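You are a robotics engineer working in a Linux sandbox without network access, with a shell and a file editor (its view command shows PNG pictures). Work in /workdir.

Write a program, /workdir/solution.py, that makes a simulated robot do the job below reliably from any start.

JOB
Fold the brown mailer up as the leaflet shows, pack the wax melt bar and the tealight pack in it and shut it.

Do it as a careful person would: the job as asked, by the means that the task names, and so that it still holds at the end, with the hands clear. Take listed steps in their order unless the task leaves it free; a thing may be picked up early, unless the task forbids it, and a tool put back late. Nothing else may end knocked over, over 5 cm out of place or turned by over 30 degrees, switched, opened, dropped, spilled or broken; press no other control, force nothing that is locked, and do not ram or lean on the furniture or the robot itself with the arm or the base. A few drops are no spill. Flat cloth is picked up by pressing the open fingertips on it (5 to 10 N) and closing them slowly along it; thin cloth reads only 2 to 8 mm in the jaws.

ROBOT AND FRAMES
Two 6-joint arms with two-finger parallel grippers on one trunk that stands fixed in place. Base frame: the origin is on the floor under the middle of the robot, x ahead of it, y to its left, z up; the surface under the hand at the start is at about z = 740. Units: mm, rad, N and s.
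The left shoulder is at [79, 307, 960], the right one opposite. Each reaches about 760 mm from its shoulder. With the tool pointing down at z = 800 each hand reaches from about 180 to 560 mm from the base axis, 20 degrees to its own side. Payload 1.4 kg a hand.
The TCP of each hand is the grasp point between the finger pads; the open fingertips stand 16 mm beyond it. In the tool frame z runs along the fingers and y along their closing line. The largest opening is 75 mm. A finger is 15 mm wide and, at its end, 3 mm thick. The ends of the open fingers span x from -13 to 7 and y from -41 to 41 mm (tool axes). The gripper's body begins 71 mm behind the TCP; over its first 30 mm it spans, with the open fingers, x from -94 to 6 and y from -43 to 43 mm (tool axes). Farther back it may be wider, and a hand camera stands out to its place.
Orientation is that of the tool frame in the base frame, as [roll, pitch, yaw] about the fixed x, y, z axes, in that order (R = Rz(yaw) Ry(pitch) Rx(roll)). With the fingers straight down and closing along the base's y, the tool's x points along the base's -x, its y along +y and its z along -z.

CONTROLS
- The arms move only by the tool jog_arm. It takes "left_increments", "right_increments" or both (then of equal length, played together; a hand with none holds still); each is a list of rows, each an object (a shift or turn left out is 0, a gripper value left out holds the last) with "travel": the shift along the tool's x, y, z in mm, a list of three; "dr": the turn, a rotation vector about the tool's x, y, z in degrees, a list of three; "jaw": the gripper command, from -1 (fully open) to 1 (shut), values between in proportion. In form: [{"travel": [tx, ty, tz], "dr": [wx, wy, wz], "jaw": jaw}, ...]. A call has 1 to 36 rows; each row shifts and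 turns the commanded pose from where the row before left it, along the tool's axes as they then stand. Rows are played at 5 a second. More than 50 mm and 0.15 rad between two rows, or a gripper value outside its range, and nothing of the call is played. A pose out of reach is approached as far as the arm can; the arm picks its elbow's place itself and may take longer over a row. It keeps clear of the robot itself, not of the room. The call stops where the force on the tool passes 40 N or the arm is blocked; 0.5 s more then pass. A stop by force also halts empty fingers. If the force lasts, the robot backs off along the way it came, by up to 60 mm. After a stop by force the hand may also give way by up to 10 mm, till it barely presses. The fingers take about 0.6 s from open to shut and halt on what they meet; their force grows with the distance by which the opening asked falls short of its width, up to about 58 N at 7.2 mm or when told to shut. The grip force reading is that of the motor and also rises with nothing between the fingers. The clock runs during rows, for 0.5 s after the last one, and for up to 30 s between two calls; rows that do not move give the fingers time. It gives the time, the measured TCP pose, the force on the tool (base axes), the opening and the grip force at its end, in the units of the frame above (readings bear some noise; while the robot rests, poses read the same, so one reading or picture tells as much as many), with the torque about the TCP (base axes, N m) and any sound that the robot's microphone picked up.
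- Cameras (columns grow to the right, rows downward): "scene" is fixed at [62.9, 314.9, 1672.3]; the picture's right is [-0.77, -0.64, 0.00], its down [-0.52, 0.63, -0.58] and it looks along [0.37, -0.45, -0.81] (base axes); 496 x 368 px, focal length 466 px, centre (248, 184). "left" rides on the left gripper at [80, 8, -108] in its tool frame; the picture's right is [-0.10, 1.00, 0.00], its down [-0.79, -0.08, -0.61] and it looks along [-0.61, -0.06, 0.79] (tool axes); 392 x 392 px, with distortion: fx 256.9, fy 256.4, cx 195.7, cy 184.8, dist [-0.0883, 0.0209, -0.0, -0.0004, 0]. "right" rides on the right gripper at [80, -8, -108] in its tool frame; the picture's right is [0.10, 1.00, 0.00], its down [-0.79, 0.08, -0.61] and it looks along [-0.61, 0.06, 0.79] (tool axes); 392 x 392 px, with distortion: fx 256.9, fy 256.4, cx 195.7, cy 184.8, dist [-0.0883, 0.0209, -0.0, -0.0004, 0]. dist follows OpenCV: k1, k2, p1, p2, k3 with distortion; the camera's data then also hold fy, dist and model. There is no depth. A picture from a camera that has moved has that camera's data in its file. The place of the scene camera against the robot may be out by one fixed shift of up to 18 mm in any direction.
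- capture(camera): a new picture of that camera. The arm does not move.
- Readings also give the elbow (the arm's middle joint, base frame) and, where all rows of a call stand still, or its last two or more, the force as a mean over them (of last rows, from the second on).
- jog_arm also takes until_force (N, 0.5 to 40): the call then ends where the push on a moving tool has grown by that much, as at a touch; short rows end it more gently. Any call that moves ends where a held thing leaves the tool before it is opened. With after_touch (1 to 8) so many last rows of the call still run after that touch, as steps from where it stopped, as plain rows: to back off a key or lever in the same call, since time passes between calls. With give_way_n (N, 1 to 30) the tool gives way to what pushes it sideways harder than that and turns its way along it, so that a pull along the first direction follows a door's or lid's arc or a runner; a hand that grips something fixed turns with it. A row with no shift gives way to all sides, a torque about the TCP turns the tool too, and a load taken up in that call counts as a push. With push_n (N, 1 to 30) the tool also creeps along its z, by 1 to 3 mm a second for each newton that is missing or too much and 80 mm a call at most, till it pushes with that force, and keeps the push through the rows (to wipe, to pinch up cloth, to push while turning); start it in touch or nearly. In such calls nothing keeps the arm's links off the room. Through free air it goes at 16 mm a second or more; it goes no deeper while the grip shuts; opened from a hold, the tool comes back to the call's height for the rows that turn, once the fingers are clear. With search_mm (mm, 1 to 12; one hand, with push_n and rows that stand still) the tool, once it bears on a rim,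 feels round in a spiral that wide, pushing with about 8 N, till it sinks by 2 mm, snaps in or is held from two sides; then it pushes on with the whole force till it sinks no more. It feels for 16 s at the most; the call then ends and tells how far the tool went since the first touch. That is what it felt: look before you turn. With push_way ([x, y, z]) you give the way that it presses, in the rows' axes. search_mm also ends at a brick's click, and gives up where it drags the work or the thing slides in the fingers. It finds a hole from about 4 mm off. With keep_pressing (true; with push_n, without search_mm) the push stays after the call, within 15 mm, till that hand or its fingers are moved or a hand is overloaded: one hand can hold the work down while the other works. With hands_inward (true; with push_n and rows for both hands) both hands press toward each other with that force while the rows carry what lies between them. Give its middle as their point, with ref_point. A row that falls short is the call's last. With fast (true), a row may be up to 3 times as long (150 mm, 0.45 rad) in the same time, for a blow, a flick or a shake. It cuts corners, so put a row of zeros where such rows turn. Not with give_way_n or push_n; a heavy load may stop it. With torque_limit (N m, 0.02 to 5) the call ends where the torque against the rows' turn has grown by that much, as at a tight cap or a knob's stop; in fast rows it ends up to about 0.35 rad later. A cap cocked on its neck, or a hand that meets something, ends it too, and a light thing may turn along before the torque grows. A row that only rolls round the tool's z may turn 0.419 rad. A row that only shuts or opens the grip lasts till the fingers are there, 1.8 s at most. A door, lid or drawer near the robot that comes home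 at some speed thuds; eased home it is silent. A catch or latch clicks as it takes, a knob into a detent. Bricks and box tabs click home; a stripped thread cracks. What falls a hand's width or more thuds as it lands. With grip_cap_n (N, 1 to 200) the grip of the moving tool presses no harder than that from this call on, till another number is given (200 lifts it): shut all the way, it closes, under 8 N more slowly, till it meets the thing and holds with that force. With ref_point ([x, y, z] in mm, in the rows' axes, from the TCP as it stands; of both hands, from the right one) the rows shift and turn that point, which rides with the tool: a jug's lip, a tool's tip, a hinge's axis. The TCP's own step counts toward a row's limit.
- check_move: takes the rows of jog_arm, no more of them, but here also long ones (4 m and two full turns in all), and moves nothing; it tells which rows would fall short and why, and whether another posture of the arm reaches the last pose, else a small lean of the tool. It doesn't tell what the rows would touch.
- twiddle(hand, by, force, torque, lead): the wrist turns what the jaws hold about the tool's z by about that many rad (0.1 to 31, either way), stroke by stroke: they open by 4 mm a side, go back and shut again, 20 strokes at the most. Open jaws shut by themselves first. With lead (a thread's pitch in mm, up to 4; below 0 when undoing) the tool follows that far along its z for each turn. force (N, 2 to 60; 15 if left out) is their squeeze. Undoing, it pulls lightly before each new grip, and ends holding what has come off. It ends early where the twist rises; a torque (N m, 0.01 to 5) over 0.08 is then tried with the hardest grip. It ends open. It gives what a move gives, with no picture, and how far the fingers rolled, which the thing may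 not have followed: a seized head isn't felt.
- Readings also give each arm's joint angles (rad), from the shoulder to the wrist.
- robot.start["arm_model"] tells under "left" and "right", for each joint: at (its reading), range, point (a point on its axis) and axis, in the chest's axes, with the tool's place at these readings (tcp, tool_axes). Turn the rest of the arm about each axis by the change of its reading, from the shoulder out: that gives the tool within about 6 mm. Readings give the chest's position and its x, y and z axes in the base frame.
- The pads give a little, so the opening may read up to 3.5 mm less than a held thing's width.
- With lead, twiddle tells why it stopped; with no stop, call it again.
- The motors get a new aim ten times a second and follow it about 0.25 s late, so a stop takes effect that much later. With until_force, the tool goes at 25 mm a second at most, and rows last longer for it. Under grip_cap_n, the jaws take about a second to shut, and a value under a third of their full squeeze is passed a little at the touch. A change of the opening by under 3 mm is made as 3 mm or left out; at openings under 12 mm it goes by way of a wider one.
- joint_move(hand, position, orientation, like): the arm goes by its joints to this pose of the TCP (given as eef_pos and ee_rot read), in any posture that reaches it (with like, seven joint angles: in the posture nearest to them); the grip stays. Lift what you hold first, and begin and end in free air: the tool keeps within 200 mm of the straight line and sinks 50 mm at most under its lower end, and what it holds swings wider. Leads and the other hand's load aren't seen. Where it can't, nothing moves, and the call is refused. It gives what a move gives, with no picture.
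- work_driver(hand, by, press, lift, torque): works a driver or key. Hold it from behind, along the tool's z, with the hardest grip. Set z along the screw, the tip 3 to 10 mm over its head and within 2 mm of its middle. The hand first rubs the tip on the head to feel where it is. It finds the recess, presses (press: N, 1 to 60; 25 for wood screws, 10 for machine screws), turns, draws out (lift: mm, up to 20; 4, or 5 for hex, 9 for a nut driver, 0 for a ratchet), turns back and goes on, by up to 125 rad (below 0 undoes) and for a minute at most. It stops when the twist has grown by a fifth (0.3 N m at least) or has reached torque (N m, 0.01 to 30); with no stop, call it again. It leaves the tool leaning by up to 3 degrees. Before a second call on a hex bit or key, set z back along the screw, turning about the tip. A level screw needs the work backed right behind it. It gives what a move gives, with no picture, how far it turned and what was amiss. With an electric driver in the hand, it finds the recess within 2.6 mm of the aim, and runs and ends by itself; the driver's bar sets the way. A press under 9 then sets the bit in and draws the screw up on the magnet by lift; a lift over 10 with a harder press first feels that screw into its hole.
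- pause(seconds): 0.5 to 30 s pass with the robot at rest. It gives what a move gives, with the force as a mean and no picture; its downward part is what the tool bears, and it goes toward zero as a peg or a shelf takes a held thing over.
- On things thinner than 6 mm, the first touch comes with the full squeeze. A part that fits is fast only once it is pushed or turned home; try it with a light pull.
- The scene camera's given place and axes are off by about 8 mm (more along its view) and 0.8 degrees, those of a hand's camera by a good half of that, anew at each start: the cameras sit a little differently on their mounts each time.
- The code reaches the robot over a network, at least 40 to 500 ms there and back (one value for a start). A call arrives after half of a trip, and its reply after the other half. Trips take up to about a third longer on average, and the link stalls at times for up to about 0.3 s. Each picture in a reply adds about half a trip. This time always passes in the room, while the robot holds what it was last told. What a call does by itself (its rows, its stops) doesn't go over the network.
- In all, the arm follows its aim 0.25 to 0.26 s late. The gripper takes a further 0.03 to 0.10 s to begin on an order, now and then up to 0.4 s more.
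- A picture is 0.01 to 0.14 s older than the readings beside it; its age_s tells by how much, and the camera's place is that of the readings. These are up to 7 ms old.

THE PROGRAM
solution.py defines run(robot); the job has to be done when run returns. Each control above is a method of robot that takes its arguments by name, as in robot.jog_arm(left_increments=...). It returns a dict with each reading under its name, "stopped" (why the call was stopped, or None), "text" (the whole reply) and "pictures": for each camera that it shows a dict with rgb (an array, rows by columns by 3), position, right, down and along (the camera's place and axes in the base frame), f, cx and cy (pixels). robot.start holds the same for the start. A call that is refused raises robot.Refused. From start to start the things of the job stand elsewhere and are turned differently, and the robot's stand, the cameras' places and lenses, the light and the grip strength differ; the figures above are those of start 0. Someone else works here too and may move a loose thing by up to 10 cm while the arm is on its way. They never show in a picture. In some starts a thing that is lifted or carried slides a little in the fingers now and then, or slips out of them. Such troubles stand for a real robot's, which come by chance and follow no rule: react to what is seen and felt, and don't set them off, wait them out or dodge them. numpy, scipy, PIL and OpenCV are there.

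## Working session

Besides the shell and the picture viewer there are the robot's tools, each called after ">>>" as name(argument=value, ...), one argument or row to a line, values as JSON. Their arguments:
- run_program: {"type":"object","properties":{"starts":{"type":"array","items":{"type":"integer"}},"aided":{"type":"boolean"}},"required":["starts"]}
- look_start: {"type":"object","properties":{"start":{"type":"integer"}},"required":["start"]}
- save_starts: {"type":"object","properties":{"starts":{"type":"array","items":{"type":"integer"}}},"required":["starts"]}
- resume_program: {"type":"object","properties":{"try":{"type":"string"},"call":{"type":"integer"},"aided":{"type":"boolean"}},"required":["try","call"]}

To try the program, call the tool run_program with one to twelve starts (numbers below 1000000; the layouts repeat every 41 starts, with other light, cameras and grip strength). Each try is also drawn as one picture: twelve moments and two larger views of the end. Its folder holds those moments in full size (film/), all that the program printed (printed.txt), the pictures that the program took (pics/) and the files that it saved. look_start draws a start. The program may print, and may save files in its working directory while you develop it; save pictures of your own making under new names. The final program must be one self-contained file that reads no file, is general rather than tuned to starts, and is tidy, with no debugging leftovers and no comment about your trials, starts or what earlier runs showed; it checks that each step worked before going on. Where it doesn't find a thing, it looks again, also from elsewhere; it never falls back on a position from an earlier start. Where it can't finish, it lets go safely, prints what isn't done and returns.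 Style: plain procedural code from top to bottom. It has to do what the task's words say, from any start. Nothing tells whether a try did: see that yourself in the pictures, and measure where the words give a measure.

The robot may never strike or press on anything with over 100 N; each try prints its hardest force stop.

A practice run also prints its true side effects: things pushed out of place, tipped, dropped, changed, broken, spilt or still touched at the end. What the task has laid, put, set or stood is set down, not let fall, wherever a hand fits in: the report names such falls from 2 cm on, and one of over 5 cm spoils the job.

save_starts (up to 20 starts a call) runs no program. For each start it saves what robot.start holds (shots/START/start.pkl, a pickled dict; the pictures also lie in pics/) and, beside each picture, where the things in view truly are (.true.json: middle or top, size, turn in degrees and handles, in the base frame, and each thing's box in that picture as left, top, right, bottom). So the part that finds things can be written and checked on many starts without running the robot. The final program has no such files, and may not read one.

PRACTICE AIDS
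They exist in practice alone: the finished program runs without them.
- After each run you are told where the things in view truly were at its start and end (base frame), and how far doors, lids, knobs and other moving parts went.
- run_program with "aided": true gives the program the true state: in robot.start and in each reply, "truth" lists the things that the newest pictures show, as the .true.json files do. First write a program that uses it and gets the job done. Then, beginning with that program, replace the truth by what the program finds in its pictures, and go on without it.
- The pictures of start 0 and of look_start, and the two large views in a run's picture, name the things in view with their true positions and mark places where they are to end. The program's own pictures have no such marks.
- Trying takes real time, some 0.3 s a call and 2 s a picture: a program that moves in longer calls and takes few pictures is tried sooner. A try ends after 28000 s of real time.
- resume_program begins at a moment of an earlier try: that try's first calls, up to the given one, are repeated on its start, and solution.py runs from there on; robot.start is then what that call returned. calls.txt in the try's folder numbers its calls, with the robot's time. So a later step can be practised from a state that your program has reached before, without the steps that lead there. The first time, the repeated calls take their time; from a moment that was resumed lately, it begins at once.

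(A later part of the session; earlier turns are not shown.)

```bash
cd /workdir/dev; cat see.py track.py
```

```text
# ---------------------------------------------------------------- finding the mailer's edges in a picture

NAMES = list(PANELS)
MAP_CORNER = vec(-225, -120)
OUTLINE, CREASE, CORNER, FINGER = range(4)


def map_panels():
    """A picture of the flat blank, a pixel to the millimetre, that holds each panel's number."""
    numbers = np.full((400, 450), -1, np.int16)
    for number, (_, outline) in enumerate(PANELS.values()):
        cv2.fillPoly(numbers, [np.int32(np.round((outline[:, :2] - MAP_CORNER) * 16))], number, shift=4)
    return numbers


PANEL_MAP = map_panels()


def panel_at(points):
    column, row = np.clip(np.round(points[..., :2] - MAP_CORNER), 0, (449, 399)).astype(int).T
    return PANEL_MAP[row, column].T


def cut_edges():
    """Short pieces of all cuts and creases: their panel and their two ends on the flat blank."""
    pieces = []
    for number, (_, outline) in enumerate(PANELS.values()):
        for a, b in zip(outline, np.roll(outline, -1, 0)):
            ends = np.linspace(a, b, 1 + max(1, round(np.linalg.norm(b - a) / 8)))
            for p, q in zip(ends, ends[1:]):
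                beyond = panel_at((p + q) / 2 + 1.2 * np.cross(unit(b - a), EZ))
                if np.linalg.norm(b - a) > 3 and (beyond < 0 or PANELS[NAMES[beyond]][0] != NAMES[number]):
                    pieces.append((number, p, q))
    return np.array([piece[0] for piece in pieces]), np.array([piece[1:] for piece in pieces])


EDGE_PANEL, EDGE_ENDS = cut_edges()


def pixels(picture, points):
    """Where points, given in the camera's frame, are in its picture."""
    xy = points[..., :2] / np.maximum(points[..., 2:], 1.0)
    k1, k2 = picture.get("dist", (0, 0))[:2]
    r2 = np.minimum((xy ** 2).sum(-1, keepdims=True), 2.0)
    return xy * (1 + k1 * r2 + k2 * r2 ** 2) * (picture["f"], picture.get("fy", picture["f"])) + (picture["cx"], picture["cy"])


def placed(poses, panels, points):
    return np.einsum("nij,n...j->n...i", poses[panels, :3, :3], points) + poses[panels, :3, 3].reshape(-1, *[1] * (points.ndim - 2), 3)


def first_hit(poses, points):
    """The panel that the line of sight through each point meets first, and at what share of the way to the point."""
    eyes = -np.einsum("kji,kj->ki", poses[:, :3, :3], poses[:, :3, 3])[:, None]
    sights = points @ poses[:, :3, :3]
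    share = (1.5 - eyes[..., 2]) / (sights[..., 2] + 1e-9)
    met = (panel_at(eyes + share[..., None] * sights) == np.arange(len(poses))[:, None]) & (share > 0)
    share = np.where(met, share, np.inf)
    return np.where(met.any(0), share.argmin(0), -1), share.min(0)


def colour_layers(rgb):
    """Redness, lightness and a mask of the robot's dark hand."""
    logs = np.log(cv2.GaussianBlur(rgb.astype(np.float32), (0, 0), 0.6) + 6)
    soft = cv2.blur(logs, (5, 5))
    hand = np.uint8((soft[..., 0] - soft[..., 2] < 0.42) & (soft[..., 0] < 4.75))
    hand = cv2.dilate(cv2.morphologyEx(hand, cv2.MORPH_OPEN, np.ones((5, 5))), np.ones((7, 7)))
    return np.dstack([logs[..., 0] - logs[..., 1], logs[..., 1], 1 - hand]).astype(np.float32)


def edges_in_view(picture, poses, everywhere=False):
    """The pieces of edge that the camera should see; `poses` are those of the panels in the camera's frame."""
    ends = placed(poses, EDGE_PANEL, EDGE_ENDS)
    middle = ends.mean(1)
    distance = np.linalg.norm(middle, axis=1)
    spot = pixels(picture, middle)
    inside = (spot > 0).all(1) & (spot < picture["rgb"].shape[1::-1]).all(1)
    chosen = np.flatnonzero((middle[:, 2] > 30) & (inside | everywhere))
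    chosen = chosen[(1 - first_hit(poses, middle[chosen])[1]) * distance[chosen] < 4]
    ends, middle, distance, spot = ends[chosen], middle[chosen], distance[chosen, None], spot[chosen]
    face = poses[EDGE_PANEL[chosen], :3, 2]
    across = np.cross(ends[:, 1] - ends[:, 0], middle)
    across /= np.linalg.norm(across, axis=1, keepdims=True) + 1e-9
    near, far = (first_hit(poses, middle + sign * across * (1.5 + distance / 150))[0] for sign in (-1, 1))
    across[(near < 0) & (far >= 0)] *= -1
    outline = (near < 0) != (far < 0)
    flat = (near >= 0) & (far >= 0) & ((poses[near, :3, 2] * poses[far, :3, 2]).sum(1) > 0.9)
    toward = np.where(outline, (face * across).sum(1), -(face * middle).sum(1))
    lift = 1.5 * np.sign(toward)[:, None]
    run = pixels(picture, ends[:, 1]) - pixels(picture, ends[:, 0])
    length = np.linalg.norm(run, axis=1) + 1e-9
    normal = run[:, ::-1] * (1, -1) / length[:, None]
    normal *= np.sign((normal * (pixels(picture, middle + across) - spot)).sum(1))[:, None]
    return SimpleNamespace(panel=EDGE_PANEL[chosen], point=EDGE_ENDS[chosen].mean(1) + lift * EZ, normal=normal, length=length,
                           spot=pixels(picture, middle + lift * face), kind=np.where(outline, OUTLINE, np.where(flat, CREASE, CORNER)),
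                           pitch=np.clip(0.6 * picture["f"] / distance[:, 0], 1, 2))


def crowding(edges):
    """How many pieces of edge fall on the same line of the picture as each one."""
    apart = edges.spot[:, None] - edges.spot
    across, along = (apart * edges.normal).sum(2), (apart * edges.normal[:, ::-1] * (1, -1)).sum(2)
    overlap = np.clip(0.5 + (edges.length[:, None] / 2 - abs(along)) / edges.length, 0, 1) * np.minimum(edges.length[:, None] / edges.length, 1)
    return np.maximum((overlap * np.exp(-(across / 3.5 / edges.pitch) ** 2) * (edges.normal @ edges.normal.T) ** 2).sum(0), 1)


def likeness(layers, edges, reach):
    """How much more the picture looks like each piece of edge than like anything else, at each shift across it."""
    across = np.arange(-reach - 4, reach + 5)[:, None, None] * (edges.normal * edges.pitch[:, None])[:, None, None]
    along = np.linspace(-1, 1, 7)[:, None] * (edges.normal[:, ::-1] * (1, -1) * np.clip(edges.length / 2, 4, 9)[:, None])[:, None, None]
    grid = np.float32(edges.spot[:, None, None] + across + along)
    strips = cv2.remap(layers, grid.reshape(len(grid), -1, 2), None, cv2.INTER_LINEAR).reshape(*grid.shape[:3], 3)
    red, light, free = strips.mean(2).transpose(2, 0, 1)

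    def band(layer, *shifts):
        return sum(layer[:, 4 + shift:5 + shift + 2 * reach] for shift in shifts) / len(shifts)

    step = band(red, -1, -2, -3, -4) - band(red, 1, 2, 3, 4)
    jump = band(light, -1, -2) - band(light, 1, 2)
    line = np.minimum(band(light, -3, -4), band(light, 3, 4)) - band(light, 0)
    odds = np.choose(edges.kind[:, None], [
        2.2 * np.tanh(step / 0.06) + 1.2 * np.tanh(abs(jump) / 0.08) - 1.6,
        3.0 * np.tanh(line / 0.04) - 1.2,
        2.0 * np.tanh(np.maximum(abs(jump) / 0.12, line / 0.06)) - 1.2,
        4.0 * np.tanh(-jump / 0.6) - 1.5])
    card = edges.kind[:, None] != FINGER
    open_view = (band(free, -4, 0, 4) > 0.9) | ~card
    return np.float32(np.exp((odds - 3 * (card & (band(red, -2, -3, -4) < 0.12))) * open_view)), open_view[:, reach]


def climb(odds, weight, slopes, centre, starts, blurs):
    """From many starts, the likeliest parameters; they are scaled to be standard normal beforehand."""
    width, guess = odds.shape[1], starts
    for blur in blurs:
        table = np.log(0.3 + 0.7 * cv2.GaussianBlur(odds, (0, 1), blur, borderType=cv2.BORDER_REFLECT))
        rise = np.gradient(table, axis=1) * weight[:, None]
        pace = np.linalg.inv(np.eye(len(centre)) + slopes.T @ (slopes * (0.5 * weight / (blur ** 2 + 1))[:, None]))
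        for _ in range(8):
            shift = np.clip((guess - centre) @ slopes.T + width // 2, 0, width - 1.001)
            cell, rest = shift.astype(int) + width * np.arange(len(odds)), shift % 1
            guess = guess + ((rise.take(cell) * (1 - rest) + rise.take(cell + 1) * rest) @ slopes - guess) @ pace
        match = table.take(cell) * (1 - rest) + table.take(cell + 1) * rest
        order = np.argsort(0.5 * (guess ** 2).sum(1) - match @ weight)[:max(1, len(guess) // 3)]
        guess = guess[order]
    return guess[0], match[order[0]]


def align(picture, layers, belief, moving, poses_at, edges_of=edges_in_view):
    """Fit the edges to a picture. `poses_at` gives the parts' poses in the camera's frame; it depends on `moving`."""
    root = np.linalg.cholesky(belief.spread + 1e-12 * np.eye(len(belief.mean)))
    steps = 0.02 * np.sqrt(np.diag(belief.spread))[moving] + 1e-9
    guess, random = np.zeros(len(root)), np.random.default_rng(0)
    for reach, count, blurs in ((48, 250, (6, 4, 2.5, 1.5, 1)), (16, 20, (2.5, 1.5, 1)), (6, 1, (1, 0.7))):
        now = belief.mean + root @ guess
        edges = edges_of(picture, poses_at(now))
        if len(edges.kind) < 12:
            return belief

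        def shifts(values):
            return (pixels(picture, placed(poses_at(values), edges.panel, edges.point)) * edges.normal).sum(1) / edges.pitch

        rest = shifts(now)
        slopes = np.array([(shifts(now + step * axis) - rest) / step for step, axis in zip(steps, np.eye(len(now))[moving])]).T @ root[moving]
        odds, open_view = likeness(layers, edges, reach)
        weight = np.minimum(edges.length, 12) / 24 / crowding(edges)
        starts = guess + random.normal(size=(count, len(guess))) * np.linspace(0, reach / 40, count)[:, None]
        guess, match = climb(odds, weight, slopes, guess, starts, blurs)
    trust = 0.3 * weight * (match > 0.3)
    spread = root @ np.linalg.inv(np.eye(len(root)) + slopes.T @ (slopes * trust[:, None])) @ root.T
    return SimpleNamespace(mean=belief.mean + root @ guess, spread=(spread + spread.T) / 2,
                           score=belief.score + match @ weight - 0.5 * guess @ guess,
                           seen=belief.seen + np.bincount(edges.panel, weight * open_view, len(NAMES)),
                           matched=belief.matched + np.bincount(edges.panel, weight * match, len(NAMES)))


def belief_of(mean, spread):
    return SimpleNamespace(mean=mean, spread=spread, score=0.0, seen=np.zeros(len(NAMES)), matched=np.zeros(len(NAMES)))


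def given_pose(picture):
    axes = np.array([picture["right"], picture["down"], picture["along"]]).T
    return frame(Rotation.from_matrix(axes).as_matrix(), picture["position"])


def finger_edges(picture, poses):
    """The outline of the open fingertips."""
    outline = np.array([(-25, 37.5, -20), (-5, 37.5, 0), (5.5, 37.5, 0), (5.5, 39.3, 0), (7, 40.5, -10), (7, 42.3, -20), (7, 44.3, -30)])
    marks = np.concatenate([np.linspace(a, b, 3, endpoint=False) for a, b in zip(outline, outline[1:])])
    ends = np.concatenate([np.stack([marks[:-1], marks[1:]], 1), np.stack([marks[1:], marks[:-1]], 1) * (1, -1, 1)])
    spots = pixels(picture, apply(poses[0], ends))
    run = spots[:, 1] - spots[:, 0]
    ones = np.ones(len(ends), int)
    return SimpleNamespace(panel=0 * ones, point=ends.mean(1), spot=spots.mean(1), length=12 * ones, pitch=ones, kind=FINGER * ones,
                           normal=run[:, ::-1] * (1, -1) / np.linalg.norm(run, axis=1, keepdims=True))


def find_mount(side, picture):
    """Where a hand's camera truly sits, from the open fingertips in its picture."""
    mount = invert(read_tip(side)) @ given_pose(picture)

    def corrected(values):
        return mount @ frame(turn(values[:3]), values[3:])

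    found = align(picture, colour_layers(picture["rgb"]), belief_of(np.zeros(6), np.diag([0.008] * 3 + [3.0] * 3) ** 2),
                  np.arange(6), lambda values: invert(corrected(values))[None], finger_edges)
    return corrected(found.mean)

# ---------------------------------------------------------------- keeping track of the mailer and the hands
# One vector holds what is not known exactly: the mailer's x, y and heading, its tilt about the back crease, the
# angles of its creases, a steady and a wandering part of each arm's error, and the error of the scene camera.

TILT = 3
SLOT = {name: 4 + k for k, name in enumerate(HINGES)}
STEADY = {"left": np.arange(20, 29), "right": np.arange(29, 38)}
WANDER = {"left": np.arange(38, 47), "right": np.arange(47, 56)}
SCENE = np.arange(56, 62)
ITEMS = {"tealight pack": (120, 42, 19), "wax melt bar": (100, 42, 18)}
SURE, LOST = 0.3, 0.18
WANDER_SIZE = np.r_[np.radians([0.25, 0.25, 0.25, 0.6, 0.5, 0.5]), 1.5, 1.5, 2.0]


def start_tracking():
    spread = np.zeros((62, 62))
    spread[SCENE, SCENE] = vec(0.012, 0.012, 0.012, 10, 10, 14) ** 2
    for side in SIDES:
        steady = np.diag(np.r_[np.radians([1.5, 3, 4.5, 4.5, 2.5, 2.5]), 10, 10, 10] ** 2)
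        at_tip = np.hstack([forward(side, read_joints(side))[1][:3], np.eye(3)])
        gain = steady @ at_tip.T @ np.linalg.inv(at_tip @ steady @ at_tip.T + 8 ** 2 * np.eye(3))
        spread[np.ix_(STEADY[side], STEADY[side])] = steady - gain @ at_tip @ steady
        spread[WANDER[side], WANDER[side]] = WANDER_SIZE ** 2
        state.arms[side].last_seen = np.zeros(9)
        state.arms[side].mount = invert(read_tip(side)) @ given_pose(state.reply["pictures"][side])
    adopt(belief_of(np.zeros(62), spread))
    state.last_angles, state.locked, state.items, state.tried, state.views = dict(state.angles), set(), {}, set(), []


def assume(belief, slots, values, doubts):
    """The belief with some of its values set anew."""
    mean, spread = belief.mean.copy(), belief.spread.copy()
    mean[slots], spread[slots], spread[:, slots] = values, 0, 0
    spread[slots, slots] = np.square(doubts)
    return belief_of(mean, spread)


def expect(box=None, mm=0, degrees=0, tilt=(0, 0.7), **creases):
    """Note what the last moves should have done; a crease is given as (angle or None for unchanged, doubt)."""
    belief = assume(state.belief, TILT, *tilt)
    if box is not None:
        belief.mean[:3] = *box[:2, 3], heading(box)
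    belief.spread[:3, :3] += np.diag([mm, mm, degrees]) ** 2
    for name, (angle, doubt) in creases.items():
        belief = assume(belief, SLOT[name], belief.mean[SLOT[name]] if angle is None else angle, doubt)
    adopt(belief)


def adopt(belief):
    state.belief, state.box = belief, flat_pose(*belief.mean[:3])
    state.angles = {name: belief.mean[slot] for name, slot in SLOT.items()}
    for side in SIDES:
        state.arms[side].error = belief.mean[STEADY[side]] + belief.mean[WANDER[side]]


def panel_poses(values):
    angles = {name: values[slot] + values[TILT] * (name == "back") for name, slot in SLOT.items()}
    rotation, hinge = about(-EX, values[TILT]), HALF_DEPTH * EY
    return flat_pose(*values[:3]) @ frame(rotation, hinge - rotation @ hinge) @ np.array(list(fold(angles).values()))


def take_view(camera, picture=None):
    picture = picture or state.robot.capture(camera=camera)["pictures"][camera]
    view = SimpleNamespace(camera=camera, picture=picture, layers=colour_layers(picture["rgb"]))
    if camera in SIDES:
        arm, view.joints = state.arms[camera], read_joints(camera)
        now = np.r_[view.joints, arm.force / 20]
        kept = np.exp(-0.05 - np.linalg.norm(now - arm.last_seen) / 0.5)
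        arm.last_seen, wander = now, WANDER[camera]
        for values in (state.belief.mean, state.belief.spread, state.belief.spread.T):
            values[wander] *= kept
        state.belief.spread[wander, wander] += (1 - kept ** 2) * WANDER_SIZE ** 2
    return view


def camera_pose(view, values):
    if view.camera == "scene":
        return given_pose(view.picture) @ frame(turn(values[SCENE[:3]]), values[SCENE[3:]])
    error = values[STEADY[view.camera]] + values[WANDER[view.camera]]
    return forward(view.camera, view.joints, error)[0] @ state.arms[view.camera].mount


def fit(views, belief):
    belief = belief_of(belief.mean, belief.spread)
    for view in views:
        own = SCENE if view.camera == "scene" else np.r_[STEADY[view.camera], WANDER[view.camera]]
        belief = align(view.picture, view.layers, belief, np.r_[:20, own],
                       lambda values: invert(camera_pose(view, values)) @ panel_poses(values))
    return belief


def quality(belief):
    return belief.score / (belief.seen.sum() + 20)


def likely_places(view, prior, count=3):
    """Search the whole table for the mailer's outline, as it is folded now."""
    values, found = prior.mean.copy(), []
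    to_camera = invert(camera_pose(view, values))
    red = cv2.blur(view.layers[..., 0], (3, 3))
    shifts = np.array([(x, y, 0) for x in range(-150, 171, 10) for y in range(-260, 221, 10)]) @ to_camera[:3, :3].T
    for degrees in range(-180, 180, 6):
        values[:3] = 420, 0, degrees
        poses = to_camera @ panel_poses(values)
        edges = edges_in_view(view.picture, poses, everywhere=True)
        rim = np.flatnonzero(edges.kind == OUTLINE)[::2]
        spots = pixels(view.picture, placed(poses, edges.panel[rim], edges.point[rim]) + shifts[:, None])
        inner, outer = (cv2.remap(np.dstack([red, view.layers[..., 2]]), np.float32(spots + side * edges.normal[rim]), None, cv2.INTER_LINEAR)
                        for side in (-4, 4))
        score = (np.clip(inner[..., 0] - outer[..., 0], -0.06, 0.08) * inner[..., 1] * outer[..., 1]).sum(1)
        found.append((score.max(), *(shifts[score.argmax()] @ to_camera[:3, :3])[:2] + (420, 0), degrees))
    places = []
    for _, *place in sorted(found, reverse=True):
        if all(abs(wrap(place[2] - other[2])) > 15 for other in places):
            places.append(place)
    return places[:count]


def search(views, prior):
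    """The best fit, wherever on the table the mailer is."""
    fits = [fit(views[k:] + views[:k], assume(prior, [0, 1, 2], place, (25, 25, 5)))
            for k, view in enumerate(views) for place in likely_places(view, prior)]
    return max(fits, key=lambda belief: belief.score)


def best_fit(views, prior):
    """Fit the pictures from what is expected; a panel that was to move far, or is not where it should be, is tried elsewhere too."""
    best = max(fit(views, prior), fit(views[::-1], prior), key=lambda belief: belief.score)
    for number, name in enumerate(HINGES, 1):
        expected, before = prior.mean[SLOT[name]], state.last_angles[name]
        trials = [(angle, 3) for angle in np.linspace(before, expected, int(abs(expected - before) / 20) + 1)[:-1]]
        if name not in state.locked and best.seen[number] > 3 and best.matched[number] < 0.1 * best.seen[number] < quality(best) * best.seen[number]:
            trials += [(expected - 20, 6), (expected + 20, 6)]
        for angle, margin in trials:
            trial = assume(prior, SLOT[name], angle, 10)
            found = fit(views, trial)
            if found.score > best.score + margin and found.matched[number] > 0.3 * found.seen[number]:
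                prior, best = trial, found
    return best


def widened(belief, mm, degrees, crease):
    spread = belief.spread.copy()
    spread[:20, :20] += np.diag([mm, mm, degrees, crease / 4] + [crease * (name not in state.locked) for name in HINGES]) ** 2
    return belief_of(belief.mean, spread)


def settle(views, belief):
    report(views, belief)
    if quality(belief) < LOST:
        raise Trouble("the mailer is not to be seen as it should be")
    adopt(belief)
    state.views, state.last_angles = views, dict(state.angles)


def look(*others):
    """Find the mailer and the hands' errors anew, trying `others` as angles too; where the mailer is not as expected, look farther."""
    views = [take_view(camera) for camera in SIDES]
    prior = widened(state.belief, 1.2, 0.6, 1.2)
    starts = [prior] + [assume(prior, [SLOT[name] for name in angles], list(angles.values()), 5) for angles in others]
    best = max((best_fit(views, start) for start in starts), key=lambda belief: belief.score)
    if quality(best) < SURE:
        views.append(take_view("scene"))
        best = max((best_fit(views, start) for start in (prior, widened(prior, 25, 10, 4))), key=lambda belief: belief.score)
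    if quality(best) < SURE:
        found = search(views[::-1], widened(prior, 0, 0, 4))
        found = best_fit(views, assume(prior, [0, 1, 2], found.mean[:3], (8, 8, 3)))
        best = found if quality(found) > SURE else best
    settle(views, best)


def look_anew():
    """After a mishap: try every loose panel at all its angles, and the mailer at all places."""
    views = [take_view(camera) for camera in ("left", "right", "scene")]
    prior = widened(state.belief, 25, 10, 4)
    best = fit(views, prior)
    for attempt in range(2):
        for name in (name for name in HINGES if name not in state.locked):
            for angle in range(-40 if name == "lid" else 0, 101, 20):
                trial = assume(prior, SLOT[name], angle, 10)
                found = fit(views, trial) if abs(angle - best.mean[SLOT[name]]) > 12 else best
                if found.score > best.score + 4:
                    prior, best = assume(trial, [0, 1, 2], found.mean[:3], (15, 15, 6)), found
        if quality(best) > SURE or attempt:
            break
        prior = assume(prior, [0, 1, 2], search(views[::-1], prior).mean[:3], (10, 10, 4))
        best = fit(views, prior)
    settle(views, best)


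def top_view(view, height):
    """The picture's log colours as they lie on a level plane, at 2 mm a pixel, and where that plane is in view."""
    x, y = np.meshgrid(np.arange(200, 700, 2.0), np.arange(-620, 620, 2.0))
    points = apply(invert(camera_pose(view, state.belief.mean)), np.dstack([x, y, np.full_like(x, height)]))
    spots = np.float32(np.where(points[..., 2:] > 30, pixels(view.picture, points), -9))
    logs = np.log(cv2.GaussianBlur(view.picture["rgb"].astype(np.float32), (0, 0), 0.8) + 6)
    flat = cv2.remap(logs, spots, None, cv2.INTER_LINEAR)
    return flat, flat.min(2) > 1.7, np.dstack([x, y])


def find_item(view, name, floor=0):
    """How well, and where, an item's colour and size show in a picture."""
    length, width, height = ITEMS[name]
    flat, seen, places = top_view(view, TABLE_Z + floor + height / 2)
    red, green, blue = flat.transpose(2, 0, 1)
    wood = seen & (red - green > 0.05) & (green - blue > 0.15) & (green > 4.2)
    if wood.sum() < 500:
        return 0.0, None
    warm, yellow = (layer - np.median(layer[wood]) for layer in (red - green, green - blue))
    if name == "tealight pack":
        mask = (yellow - 2.5 * warm > 0.3) & (yellow > 0.15)
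    else:
        mask = (yellow < -0.25) & (red + blue - 2 * green > 0.06)
    mask = cv2.morphologyEx(np.float32(mask & seen & (green > 4.0)), cv2.MORPH_CLOSE, np.ones((5, 5)))
    foreign = np.float32(seen & (green > 4.2) & ((yellow < -0.2) | (warm < -0.12)) | (mask > 0))
    across, down = np.meshgrid(np.arange(-80, 81, 2.0), np.arange(-80, 81, 2.0))
    best = (0.0, None)
    for degrees in np.arange(0, 180, 3.0):
        outside = np.maximum(abs(across * cosd(degrees) + down * sind(degrees)) - length / 2,
                             abs(down * cosd(degrees) - across * sind(degrees)) - width / 2)
        inner, ring = np.clip(0.5 - outside / 8, 0, 1), np.clip(1 - abs(outside - 10) / 8, 0, 1)
        match = cv2.filter2D(mask, -1, inner / inner.sum()) - cv2.filter2D(foreign, -1, ring / ring.sum())
        _, score, _, (column, row) = cv2.minMaxLoc(match)
        if score > best[0]:
            best = score, flat_pose(*places[row, column], degrees)
    return best


def note_items(views):
    """Keep the best sighting of each item."""
    for name in ITEMS:
        score, pose = max((find_item(view, name) for view in views), key=lambda found: found[0])
        if score > 0.62:
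            state.items[name] = pose
```

```bash
cd /workdir/dev; cat motion.py model.py final.py strip.py loop.py B X
```

```text
import re
from contextlib import suppress
from types import SimpleNamespace

import cv2
import numpy as np
from scipy.spatial.transform import Rotation

# ---------------------------------------------------------------- geometry

SIDES = ("left", "right")
SIGN = {"left": -1, "right": 1}
OTHER = {"left": "right", "right": "left"}
TABLE_Z = 740.0
EX, EY, EZ = np.eye(3)


def vec(*values):
    return np.array(values, float)


def sind(degrees):
    return np.sin(np.radians(degrees))


def cosd(degrees):
    return np.cos(np.radians(degrees))


def wrap(degrees):
    return (degrees + 180) % 360 - 180


def unit(v):
    v = np.asarray(v, float)
    return v / np.linalg.norm(v)


def turn(rotvec):
    return cv2.Rodrigues(np.asarray(rotvec, float))[0]


def rotvec_of(matrix):
    return Rotation.from_matrix(matrix).as_rotvec()


def about(axis, degrees):
    return turn(unit(axis) * np.radians(degrees))


def frame(rotation=np.eye(3), origin=(0, 0, 0)):
    result = np.eye(4)
    result[:3, :3], result[:3, 3] = rotation, origin
    return result


def apply(transform, points):
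    return np.asarray(points, float) @ transform[:3, :3].T + transform[:3, 3]


def invert(transform):
    return frame(transform[:3, :3].T, -transform[:3, :3].T @ transform[:3, 3])


def blend(a, b, share):
    rotation = a[:3, :3] @ turn(share * rotvec_of(a[:3, :3].T @ b[:3, :3]))
    return frame(rotation, a[:3, 3] + share * (b[:3, 3] - a[:3, 3]))


def flat_pose(x, y, degrees):
    return frame(about(EZ, degrees), (x, y, TABLE_Z))


def heading(pose):
    return np.degrees(np.arctan2(pose[1, 0], pose[0, 0]))


def tool(point, along, edge):
    """Fingertip pose: fingers pointing `along`, their straight edge facing `edge`."""
    z = unit(along)
    x = unit(edge - z * (z @ edge))
    return frame(np.stack([x, np.cross(z, x), z], 1), point)


# ---------------------------------------------------------------- arms

JOINTS = [0, 1, 3, 4, 5, 6]
TIP = frame(origin=(0, 0, 16))
STIFFNESS = vec(80, 80, 80, 10, 10, 10)
LAG = np.radians([0.31, 1.08, 0.85, 1.0, 0.87, 0.8])
SAG = np.radians([0.0, 0.5, 0.5, 10.0, 13.0, 10.0])
ROW_MM, ROW_RAD = 46.0, 0.14
NO_ERROR = np.zeros(9)

state = SimpleNamespace()


class Trouble(Exception):
    """A step did not work."""


def set_up(robot):
    state.robot, state.reply, state.arms, state.clicks = robot, robot.start, {}, 0
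    chest = vec(*robot.start["chest position"])
    for side in SIDES:
        model = robot.start["arm_model"][side]
        home = frame(Rotation.from_matrix(np.array(model["tool_axes"]).T).as_matrix(), model["tcp"] + chest)
        arm = SimpleNamespace(
            at=np.array(model["at"])[JOINTS], limits=np.array(model["range"])[JOINTS],
            points=np.array(model["point"])[JOINTS] + chest,
            axes=np.array([unit(model["axis"][j]) for j in JOINTS]), home=home @ TIP,
            jaw=-1.0, error=NO_ERROR, lean=np.zeros(6), force=np.zeros(3), adrift=False, grip=None)
        state.arms[side] = arm
        arm.aim = read_tip(side)
        arm.goal = read_joints(side)


def forward(side, q, error=NO_ERROR):
    """Fingertip pose, Jacobian and joint places at the readings q; an arm's error is six angles and a shift."""
    arm = state.arms[side]
    rotation, shift, q = np.eye(3), error[6:], q + error[:6]
    points, axes = np.empty((6, 3)), np.empty((6, 3))
    for j in range(6):
        points[j], axes[j] = rotation @ arm.points[j] + shift, rotation @ arm.axes[j]
        rotation = rotation @ turn(arm.axes[j] * (q[j] - arm.at[j]))
        shift = points[j] - rotation @ arm.points[j]
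    pose = frame(rotation, shift) @ arm.home
    return pose, np.vstack([np.cross(axes, pose[:3, 3] - points).T, axes.T]), points


def inverse(side, pose, q, error=NO_ERROR, margin=0.035):
    """Joint angles for a fingertip pose; where it is out of reach the lean gives way, not the place."""
    low, high = state.arms[side].limits.T + [[margin], [-margin]]
    low = np.maximum(low, [-9, -9, 0.42, -9, -9, -9])
    weight = vec(1, 1, 1, 25, 25, 25)
    q = np.clip(q, low, high)
    for _ in range(60):
        now, jacobian, _ = forward(side, q, error)
        miss = np.r_[pose[:3, 3] - now[:3, 3], cv2.Rodrigues(pose[:3, :3] @ now[:3, :3].T)[0].ravel()]
        jacobian = jacobian * weight[:, None]
        for _ in range(3):
            step = np.linalg.solve(jacobian.T @ jacobian + 2.0 * np.eye(6), jacobian.T @ (miss * weight))
            stuck = ((q <= low) & (step < 0)) | ((q >= high) & (step > 0))
            if not stuck.any():
                break
            jacobian[:, stuck] = 0
        q = np.clip(q + step * min(1.0, 0.3 / (np.abs(step).max() + 1e-9)), low, high)
        if np.abs(step).max() < 1e-4:
            break
    return q, np.linalg.norm(miss[:3]), np.degrees(np.linalg.norm(miss[3:]))


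def read_tip(side):
    rotation = Rotation.from_euler("xyz", state.reply[side + "_ee_rot"]).as_matrix()
    return frame(rotation, state.reply[side + "_eef_pos"]) @ TIP


def read_joints(side):
    return inverse(side, read_tip(side), np.array(state.reply[side + "_joint angles"])[JOINTS], margin=-0.05)[0]


def tip(side):
    """Where the fingertips are, with the measured error of this arm taken out."""
    return forward(side, read_joints(side), state.arms[side].error)[0]


def goal(side):
    return forward(side, state.arms[side].goal, state.arms[side].error)[0]


def opening_of(side):
    return state.reply[side + "_opening"]


def jaw_for(opening):
    return float(np.clip(1 - opening / 37.5, -1, 1))


def way(pose, force=(0, 0, 0), opening=None):
    return SimpleNamespace(pose=pose, force=np.asarray(force, float), opening=opening)


def sag(side, q):
    """By how much each joint must be led to bear the part of the hand's weight that the motors miss."""
    pose, jacobian, points = forward(side, q)
    return SAG * np.cross(jacobian[3:].T, apply(pose, (-30, 0, -130)) - points)[:, 2] / 1000


def order_for(side, q, force=np.zeros(3)):
    """The aim that brings the joints to q: each is led by its friction and by the wanted force."""
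    arm = state.arms[side]
    arm.lean = np.clip(arm.lean + (q - arm.goal) / np.radians(0.12), -1, 1)
    arm.goal, arm.force = q, force
    torque = forward(side, q)[1][:3].T @ force / 1000
    order = q + LAG * arm.lean + sag(side, q) + torque / STIFFNESS
    return forward(side, np.clip(order, *(arm.limits.T + [[0.005], [-0.005]])))[0]


def plan_rows(side, ways, shares):
    """Rows that lead along straight lines through the waypoints."""
    arm = state.arms[side]
    rows, start, force = [], goal(side), arm.force
    for point, part in zip(ways, shares):
        for share in part:
            q, miss, lean = inverse(side, blend(start, point.pose, share), arm.goal, arm.error)
            rows.append((order_for(side, q, force + (point.force - force) * share), point.opening))
        if miss > 2 or lean > 6 or q[4] < 0.25: print('IK', side, 'miss %.0f lean %.0f' % (miss, lean), np.round(q, 2).tolist())
        start, force = point.pose, point.force
    return rows


def spread(span, speed, last):
    """Shares of a stretch at the ends of its rows; a last stretch slows down, so that the arm does not overshoot."""
    brake = [mm for mm in (12.0, 3.0) if last and mm < 0.6 * min(span, speed / 5)]
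    cruise = 1 - max(brake, default=0) / max(span, 1e-6)
    count = max(1, int(np.ceil(cruise * span / (speed / 5) - 0.2)))
    return list(np.linspace(0, cruise, count + 1)[1:]) + [1 - mm / span for mm in brake[1:]] + [1.0] * bool(brake)


def posture(side, pose):
    """Joint angles for a pose, found from the middle of the joints' ranges."""
    arm = state.arms[side]
    offset = pose[:3, 3] - arm.points[0]
    swing = np.arctan2(offset[1], offset[0]) * arm.axes[0, 2]
    found = [inverse(side, pose, vec(swing, 0.4, 1.7, 0.6, 1.3, roll), arm.error) for roll in (0, -1.4, 1.4)]
    return min(found, key=lambda result: round(result[1] + result[2]))


def fly(speed=220, **hands):
    """Go through free air by the joints; the fingertips keep above the straight line between both ends."""
    ends = {side: way(point) if isinstance(point, np.ndarray) else point for side, point in hands.items()}
    joints = {side: (state.arms[side].goal, posture(side, end.pose)[0]) for side, end in ends.items()}
    spans = [max(np.linalg.norm((ends[side].pose - goal(side))[:3, 3]), 170 * np.abs(b - a).max()) for side, (a, b) in joints.items()]
    shares = spread(max(spans), speed, True)
    rows = {side: [] for side in ends}
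    for side, (a, b) in joints.items():
        first, last = forward(side, a)[0][:3, 3], forward(side, b)[0][:3, 3]
        for share in shares:
            q = a + share * (b - a)
            pose = frame(forward(side, q)[0][:3, :3], first + share * (last - first))
            rows[side].append((order_for(side, inverse(side, pose, q)[0]), ends[side].opening))
    play(rows)
    anchor(*ends)


def anchor(*sides):
    """In free air: state the aims outright, since after a stop they are known only roughly."""
    for side in sides:
        arm = state.arms[side]
        if arm.adrift:
            pose = arm.aim @ invert(TIP)
            with suppress(state.robot.Refused):
                state.reply = state.robot.joint_move(hand=side, position=pose[:3, 3].tolist(), like=state.reply[side + "_joint angles"],
                                                     orientation=Rotation.from_matrix(pose[:3, :3]).as_euler("xyz").tolist())
                arm.adrift = False


def split_rows(rows):
    """The same rows of absolute aims, with long steps divided."""
    last, result = {side: state.arms[side].aim for side in rows}, {side: [] for side in rows}
    for row in zip(*rows.values()):
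        steps = [TIP @ invert(last[side]) @ aim @ invert(TIP) for side, (aim, _) in zip(rows, row)]
        parts = 1 + int(max(max(np.linalg.norm(step[:3, 3]) / ROW_MM, np.linalg.norm(rotvec_of(step[:3, :3])) / ROW_RAD) for step in steps))
        for side, (aim, opening) in zip(rows, row):
            result[side] += [(blend(last[side], aim, (part + 1) / parts), opening) for part in range(parts)]
            last[side] = aim
    return result


def increment(side, aim, opening):
    arm = state.arms[side]
    step = TIP @ invert(arm.aim) @ aim @ invert(TIP)
    arm.aim, arm.jaw = aim, arm.jaw if opening is None else jaw_for(opening)
    return {"travel": step[:3, 3].tolist(), "dr": np.degrees(rotvec_of(step[:3, :3])).tolist(), "jaw": arm.jaw}


def play(rows, **options):
    """Send rows of absolute fingertip aims. After a harmless stop both hands take up their aims again and go on."""
    stops = 0
    while any(rows.values()):
        rows = split_rows(rows)
        aims = {side: state.arms[side].aim for side in SIDES}
        state.reply = state.robot.jog_arm(**{side + "_increments": [increment(side, *row) for row in part[:36]]
                                             for side, part in rows.items()}, **options)
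        state.clicks += "click" in state.reply["text"]
        fault = state.reply["stopped"] or next((line for line in state.reply["text"].splitlines() if "short" in line), None)
        count, done = len(next(iter(rows.values()))), 36
        if fault:
            print("STOP", fault[:150])
            stops += 1
            for side in SIDES:
                state.arms[side].aim, state.arms[side].adrift = read_tip(side), True
            if stops > 3 or "blocked" in fault or "force" in fault:
                for side in SIDES:
                    state.arms[side].goal, state.arms[side].force = read_joints(side), np.zeros(3)
                raise Trouble("a move was stopped: " + fault)
            rows = {side: rows.get(side, [(aims[side], None)] * count) for side in SIDES}
            done = min(int(re.search(r"row (\d+)|$", fault).group(1) or 1), count - ("short" not in fault))
        rows = {side: part[done:] for side, part in rows.items()}


def move(speed=100, rest=0, options={}, **hands):
    """Move one or both hands through poses or waypoints at `speed` mm/s."""
    paths = {}
    for side, path in hands.items():
        path = path if isinstance(path, list) else [path]
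        paths[side] = [way(point) if isinstance(point, np.ndarray) else point for point in path]
    length = max(len(path) for path in paths.values())
    spans = np.zeros(length)
    for side, path in paths.items():
        path += [path[-1]] * (length - len(path))
        poses = [goal(side)] + [point.pose for point in path]
        for k, (a, b) in enumerate(zip(poses, poses[1:])):
            spans[k] = max(spans[k], np.linalg.norm(b[:3, 3] - a[:3, 3]), 200 * np.linalg.norm(rotvec_of(a[:3, :3].T @ b[:3, :3])))
    shares = [spread(span, speed, k == length - 1) for k, span in enumerate(spans)]
    rows = {side: plan_rows(side, path, shares) for side, path in paths.items()}
    play({side: part + [part[-1]] * rest for side, part in rows.items()}, **options)


def touch(side, pose, depth=5.0, height=12.0):
    """Set the fingertips down near `pose` and stay where they landed."""
    move(speed=120, **{side: frame(origin=(0, 0, height)) @ pose})
    move(speed=35, rest=1, **{side: frame(origin=(0, 0, -depth)) @ pose})
    state.arms[side].goal = read_joints(side)
    return tip(side)

# ---------------------------------------------------------------- the mailer

HALF_DEPTH, WALL, LID, FLAP = 51.5, 63.0, 99.6, 58.0
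FLAP_TIP = HALF_DEPTH + WALL + LID + FLAP
FRONT, BACK = -1, 1
WORK_X = 405.0


def cut_panels():
    """Each panel's parent and its outline on the flat blank; the first two corners lie on its crease."""
    def symmetric(half):
        return [(-half[0][0], half[0][1])] + half + [(-x, y) for x, y in half[:0:-1]]

    panels = {"base": (None, symmetric([(88.2, -51.5), (88.2, 51.5)])),
              "front": ("base", [(-x, -y) for x, y in symmetric([(84.9, 51.5), (84.9, 114.5), (12, 114.5), (8, 106), (0.1, 103)])]),
              "back": ("base", symmetric([(84.9, 51.5), (84.9, 114.5)])),
              "lid": ("back", symmetric([(77.1, 114.5), (77.1, 214.1)])),
              "flap": ("lid", symmetric([(72, 214.1), (72, 252), (66.5, 266.5), (52, 272)]))}
    ear = [(84.9, 113), (84.9, 55), (128, 55), (131.5, 59), (131.5, 97), (108, 111)]
    for side in SIDES:
        for name, parent, outline in (
                ("back ear", "back", ear), ("front ear", "front", [(x, -y) for x, y in ear[1::-1] + ear[:1:-1]]),
                ("outer", "base", [(88.2, 53), (88.2, -53), (151.3, -53), (151.3, 53)]),
                ("top", side + " outer", [(151.3, 51), (151.3, -51), (158.2, -51), (158.2, 51)]),
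                ("inner", side + " top", [(158.2, 49), (158.2, -49), (219.3, -46), (219.3, 46)]),
                ("lid wing", "lid", [(77.1, 209), (77.1, 116), (90, 119), (105, 129), (120, 146), (130, 160), (130, 190)])):
            if side == "left":
                outline = [(-x, y) for x, y in outline[1::-1] + outline[:1:-1]]
            panels[f"{side} {name}"] = (parent, outline)
    return {name: (parent, np.array([(x, y, 1.5) for x, y in outline])) for name, (parent, outline) in panels.items()}


PANELS = cut_panels()
HINGES = list(PANELS)[1:]


def fold(angles):
    """Where each panel is, in the mailer's frame, at these angles of the creases."""
    poses = {"base": np.eye(4)}
    for name in HINGES:
        parent, outline = PANELS[name]
        rotation = about(outline[1] - outline[0], angles[name])
        poses[name] = poses[parent] @ frame(rotation, outline[0] - rotation @ outline[0])
    return poses


def corner(name, point):
    return apply(fold(state.angles)[name], (*point, 1.5))


def carry_out(step):
    for attempt in range(4):
        try:
            if attempt:
                recover()
            step()
            return True
        except (Trouble, state.robot.Refused) as trouble:
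            print(f"{step.__name__}: {trouble}")
    return False


def run(robot):
    set_up(robot)
    start_tracking()
    remaining = list(STEPS)
    while remaining and carry_out(remaining[0]):
        remaining.pop(0)
    for side in SIDES:
        if state.arms[side].grip in ITEMS:
            with suppress(Trouble, robot.Refused):
                withdraw(side)
                put_back(side)
    with suppress(Trouble, robot.Refused):
        stand_clear()
    if remaining:
        print("Not done: " + ", ".join(step.__name__.replace("_", " ") for step in remaining))
    else:
        print("The mailer is folded, packed and shut.")
import re
text=''.join(open('/workdir/dev/'+f).read() for f in ('motion.py','model.py','see.py','track.py','job.py'))
out=[]
for line in text.split('\n'):
    s=line.strip()
    if re.match(r"(peek|show|report|report_item|report_packed|print)\(",s) or "print('IK'" in s: continue
    out.append(line)
text='\n'.join(out).replace("q, miss, lean = inverse(side, blend(start, point.pose, share), arm.goal, arm.error)","q = inverse(side, blend(start, point.pose, share), arm.goal, arm.error)[0]")
head='"""Fold the mailer, pack the tealight pack and the wax melt bar in it, and shut it."""\n'
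open('/workdir/solution.py','w').write(head+text+open('/workdir/dev/final.py').read())
compile(open('/workdir/solution.py').read(),'s','exec')
TRIES=3
def run(robot):
    name=begin(robot); names=[s.__name__ for s in STEPS]; state.views=getattr(state,'views',[]); brief=[]
    try:
        for s in STEPS[names.index(name) if name in names else 0:]:
            for attempt in range(TRIES):
                try:
                    state.step=s.__name__
                    if attempt: mark('re%d_'%attempt+s.__name__); recover()
                    mark(s.__name__+(str(attempt+1) if attempt else '')); print(s.__name__,'%.0f c%d'%(state.reply['time_s'],state.robot.n)); s(); break
                except (Trouble,robot.Refused) as t:
                    print('TROUBLE',t); brief.append('%s: %s'%(s.__name__,str(t)[:70]))
            else: mark('trouble'); break
        else: mark('end'); stand_clear(); brief.append('END')
    finally:
        if LOG: pickle.dump((LOG,dict(state.arms)),open('log.pkl','wb'))
        open('dev.txt','w').write(OUT.getvalue()); sys.stdout.write('\n'.join(brief)+'\n')
#!/bin/bash
cd /workdir/dev; ./b.sh "$@" motion.py model.py see.py track.py dbg.py job.py loop.py; python3 -m pyflakes ../solution.py 2>/dev/null | head; python3 -c "compile(open('../solution.py').read(),'s','exec')"
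#!/bin/bash
cd /workdir/dev; ./b.sh -r "$1" "$2" motion.py model.py see.py track.py dbg.py job.py exp.py loop.py; python3 -c "compile(open('../solution.py').read(),'s','exec')"
```

```bash
cd /workdir/dev; cat ed.py dbg.py clash.py; cp job.py job_102.py; cp see.py see_102.py; ls ../runs | tail -15; ls ../runs/102_start41 | head -20
```

```text
class Edit:
    def __init__(e,f): e.f=f; e.s=open('/workdir/dev/'+f).read()
    def rep(e,a,b):
        assert e.s.count(a)>=1,a
        e.s=e.s.replace(a,b)
    def between(e,a,b,new):
        i=e.s.index(a); j=e.s.index(b,i) if b else len(e.s)
        e.s=e.s[:i]+new+e.s[j:]
    def save(e): open('/workdir/dev/'+e.f,'w').write(e.s)

# ---- development helpers
import pickle, time, base64, io, sys, builtins
OUT=io.StringIO()
def print(*a,**k): builtins.print(*a,**k,file=OUT)
np.set_printoptions(precision=1,suppress=True,linewidth=200)
STRICT=False; VERBOSE=False; RESUME=None; PEEK=True
SEEN={}; MARKS={}; LAST={}; LOG=[]
def short(n):
    n=n.replace('brown mailer ','')
    return {'front wall':'front','back wall':'back','tuck flap':'flap'}.get(n,n.replace('wall top','top').replace(' wall',''))
class Counter:
    def __init__(s,robot,n): s.robot,s.n,s.start,s.Refused=robot,n,robot.start,robot.Refused
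    def __getattr__(s,name):
        def call(**k):
            r=getattr(s.robot,name)(**k); s.n+=1
            for t in r.get('truth',[]): SEEN[short(t['name'])]=dict(t,call=s.n)
            for l in r.get('text','').splitlines():
                if any(w in l.lower() for w in ('sound','click','heard','thud')): print('SOUND',l)
            return r
        return call
def begin(robot):
    if RESUME is None:
        set_up(robot); state.robot=Counter(robot,0); start_tracking()
        for t in robot.start.get('truth',[]): SEEN[short(t['name'])]=dict(t,call=0)
        return None
    name,n,saved,seen=pickle.loads(base64.b64decode(RESUME))
    state.__dict__.update(saved); state.robot=Counter(robot,n); SEEN.update(seen)
    return {'crease_wings':'fold_wings'}.get(name,name)
def mark(name):
    saved={k:v for k,v in state.__dict__.items() if k not in('robot','views')}
    saved['reply']={k:v for k,v in state.reply.items() if k not in('pictures','truth')}
    MARKS[name]=pickle.dumps((name,state.robot.n,saved,SEEN)); pickle.dump(MARKS,open('marks.pkl','wb'))
def true_box():
    t=SEEN['brown mailer']; return frame(about(EZ,t['yaw']),[t['centre'][0],t['centre'][1],740.])
def angles():
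    ab=lambda n:''.join(w[0] for w in n.split()) if ' ' in n else n
    new={n:t['now'] for n,t in sorted(SEEN.items()) if 'now' in t and abs(t['now']-LAST.get(n,0))>1.9}; LAST.update(new)
    return ' '.join(f"{ab(n)}={v:.0f}" for n,v in new.items())
def pose_text():
    m=SEEN['brown mailer']; return '[%.0f %.0f y%.0f%s]'%(*m['centre'][:2],m['yaw'],' t%d'%m['tilt'] if m['tilt'] else '')
def say(tag): print(' ',tag,pose_text(),angles())
def show(side,tag=''):
    B=state.box; t=invert(B)@tip(side); g=invert(B)@goal(side)
    print(f"{tag} {side[0]} goal",g[:3,3],'err',t[:3,3]-g[:3,3],'felt',B[:3,:3].T@felt(side),pose_text(),angles())
def peek(tag):
    if PEEK and 'truth' in state.robot.start: say('  .'+tag)
def cap(c):
    return state.robot.capture(camera=c)['pictures'][c]
ab=lambda n:''.join(w[0] for w in n.split()) if ' ' in n else n
def report(views,b):
    m=b.mean; text='  L%d c%d q%.2f%s'%(len(LOG),state.robot.n,quality(b),'*'*(len(views)>2))
    if 'truth' in state.robot.start:
        t=SEEN['brown mailer']; d=(*(m[:2]-t['centre'][:2]),wrap(m[2]-t['yaw']))
        bad=' '.join('%s~%.0f'%(ab(n),m[SLOT[n]]+m[3]*(n=='back')) for n in HINGES if n in SEEN and SEEN[n]['call']>state.robot.n-3 and abs(m[SLOT[n]]+m[3]*(n=='back')-SEEN[n]['now'])>6)
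        print(text,pose_text(),angles(),*(['| d[%.0f %.0f %.0f]'%d] if max(abs(d[0]),abs(d[1]),2*abs(d[2]))>6 else []),*(['|',bad] if bad else []))
    else:
        new={n:m[SLOT[n]] for n in HINGES if abs(m[SLOT[n]]-LAST.get(n,0))>4}; LAST.update(new)
        print(text,'[%.0f %.0f y%.0f]'%tuple(m[:3]),' '.join('%s=%.0f'%(ab(n),v) for n,v in new.items()))
    vs=[]
    for v in views:
        p=dict(v.picture); p['rgb']=cv2.imencode('.png',np.ascontiguousarray(p['rgb']))[1]; vs.append(dict(camera=v.camera,picture=p,joints=getattr(v,'joints',None)))
    LOG.append(dict(step=state.step,call=state.robot.n,views=vs,seen=dict(SEEN),prior=(state.belief.mean,np.float32(state.belief.spread)),mean=m,locked=set(state.locked),last=dict(state.last_angles),mounts={s:state.arms[s].mount for s in SIDES}))
def report_item(name):
    p=state.items[name]; t=SEEN.get(name)
    print('  item',p[:2,3],round(heading(p)),*(('d',p[:2,3]-t['centre'][:2],round((heading(p)-t['yaw']+90)%180-90)) if t else ()))
def report_packed(name,score,offset):
    t=SEEN.get(name)
    print('  packed',round(score,2),offset,*(('true',apply(invert(true_box()),t['centre'])[:2]) if t else ()))
def felt(side):
    """Force of the fingertips on the work, from the give of the joints."""
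    arm = state.arms[side]
    q = read_joints(side)
    order = inverse(side, arm.aim, q, margin=-0.05)[0]
    torque = STIFFNESS * (order - q - sag(side, q))
    doubt = STIFFNESS * LAG
    jacobian = forward(side, q)[1][:3].T / 1000
    return np.linalg.lstsq(jacobian / doubt[:, None], torque / doubt, rcond=None)[0]


import sys,pickle,inspect
for f in ('motion.py','model.py','see.py','track.py','job.py'): exec(compile(open('/workdir/dev/'+f).read(),f,'exec'))
np.set_printoptions(precision=0,suppress=True,linewidth=200)
def hand_cloud(gap):
    P=[]
    for d in np.arange(0,88,4.):
        t=np.interp(d,(0,10,20,30,40,50,65,87),(6,8,12,18,28,39,61,61))/2
        for x in np.linspace(-6-d,6,int((12+d)/5)+2):
            for s in(-1,1):
                for y in (gap/2,min(gap/2+t,max(43,gap/2+5))): P.append((x,s*y,-d,0 if d<18 else 1))
    for d in (88,95,102,110,117):
        for x in np.arange(-94,7,6.): P+=[(x,s*(52 if d>90 else 43),-d,2) for s in(-1,1)]
        for y in np.arange(-43,44,6.): P+=[(x,y,-d,2) for x in(-94,6)]
    for d in np.arange(120,230,10.): P+=[(-44+36*cosd(a),36*sind(a),-d,3) for a in range(0,360,15)]
    P+=[(80+a,b,-124+c-12,4) for a in(-22,-11,0,11,22) for b in(-28,-14,0,14,28) for c in(-22,0,14)]
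    P+=[(x,y,-160,4) for x in range(0,80,8) for y in(-10,10)]
    return np.array(P,float)
PART=['tip','finger','body','wrist','camera']
DT=[cv2.distanceTransform(np.uint8(PANEL_MAP!=k),cv2.DIST_L2,5) for k in range(len(NAMES))]
def gaps(W):
    out=[]
    for k,T in enumerate(panel_poses(state.belief.mean)):
        q=apply(invert(T),W); c=np.round(q[:,:2]-MAP_CORNER); cc=np.clip(c,0,(449,399)).astype(int)
        out.append(np.hypot(DT[k][cc[:,1],cc[:,0]]+np.linalg.norm(c-cc,axis=1),q[:,2]-1.5))
    return np.array(out)
TRACE={s:[] for s in SIDES}; _order=order_for; LIMIT=14; STRICT=False
def order_for(side,q,force=np.zeros(3)):
    TRACE[side].append(forward(side,q)[0]); return _order(side,q,force)
def play(rows,**o):
    from scipy.spatial import cKDTree
    line=[f.lineno for f in inspect.stack() if f.filename=='job.py'][::-1]; text=''; n=len(next(iter(rows.values()))); C={}
    for side in SIDES:
        arm=state.arms[side]; T=TRACE[side] or [goal(side)]; best={}; C[side]=[]
        for k in range(n):
            if side in rows and rows[side][k][1] is not None: arm.jaw=jaw_for(rows[side][k][1])
            H=hand_cloud((1-arm.jaw)*37.5); C[side].append(apply(T[min(k,len(T)-1)],H[:,:3]))
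            if side not in rows or k>=len(T): continue
            for W in ([C[side][-1]]+([(C[side][-1]+C[side][-2])/2] if k else [])):
              G=gaps(W)
              for p in range(5):
                g=G[:,H[:,3]==p].min(1); i=g.argmin()
                if g[i]<best.get(p,(LIMIT if p else 0,))[0]: best[p]=(g[i],NAMES[i],k)
                z=W[H[:,3]==p,2].min()-740
                if p>1 and z<best.get(p,(LIMIT,))[0]: best[p]=(z,'table',k)
        if best: text+=' %s:'%side[0]+','.join('%s-%s %.0f@%d/%d'%(PART[p],v[1].replace('left','l').replace('right','r'),v[0],v[2]+1,n) for p,v in best.items())
        TRACE[side]=[]; state.reply[side+"_opening"]=41 if s.__name__[:4]=="pack" else 4
    d=min(cKDTree(a).query(b)[0].min() for a,b in list(zip(*C.values()))[::2])
    if d<25: text+=' HANDS %.0f'%d
    if text and SHOW: print('  ',line,text)
    state.clicks+=1; return True
def read_joints(side): return state.arms[side].goal if hasattr(state.arms[side],'goal') else np.array(state.reply[side+"_joint angles"])[JOINTS]
def look(*a): state.last_angles=dict(state.angles)
def peek(t): pass
def show(*a): pass
CNT=[0]
def find_item(view,name,floor):
    CNT[0]+=1; return 1,state.box@frame(origin=((-12,3)[CNT[0]%2==0],5,0))
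def report_packed(*a): pass
state.views=[0,0]
def slip_of(*a): return 0
def locate(side,name):
    fly(**{side: way(above(grasp_of(side, state.items[name]), 125), opening=72)}); return state.items[name]
def take_view(*a): pass
def note_items(*a): pass
def report_item(*a): pass
if __name__=='__main__':
    st=pickle.load(open('/workdir/shots/0/start.pkl','rb')); set_up(SimpleNamespace(start=st)); start_tracking(); state.views=[0,0]
    middle=float(sys.argv[1]); names=sys.argv[2:]; SHOW=False; s=survey
    state.items={'tealight pack':flat_pose(430,middle-300,90),'wax melt bar':flat_pose(430,middle+290,90)}
    expect(box=flat_pose(WORK_X,free_middle(250,250)-75,3)); overlook(); _print=print
    for s in STEPS[1:]:
        SHOW=not names or any(s.__name__.startswith(n) for n in names)
        print=_print if SHOW else lambda *a:None
        print(s.__name__)
        try: s()
        except Trouble as t: print('  T',t)
        if s.__name__=='lift_lid': expect(back=(6,3))
        if s.__name__=='raise_back_wall': expect(back=(54,3),lid=(2,2))
101_start41
101_start5
101_start8
102_start1
102_start10
102_start11
102_start13
102_start2
102_start26
102_start4
102_start41
102_start6
102_start7
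102_start8
102_start9
calls.txt
dev.txt
film
film.png
log.pkl
marks.pkl
pics
printed.txt
solution.py
```

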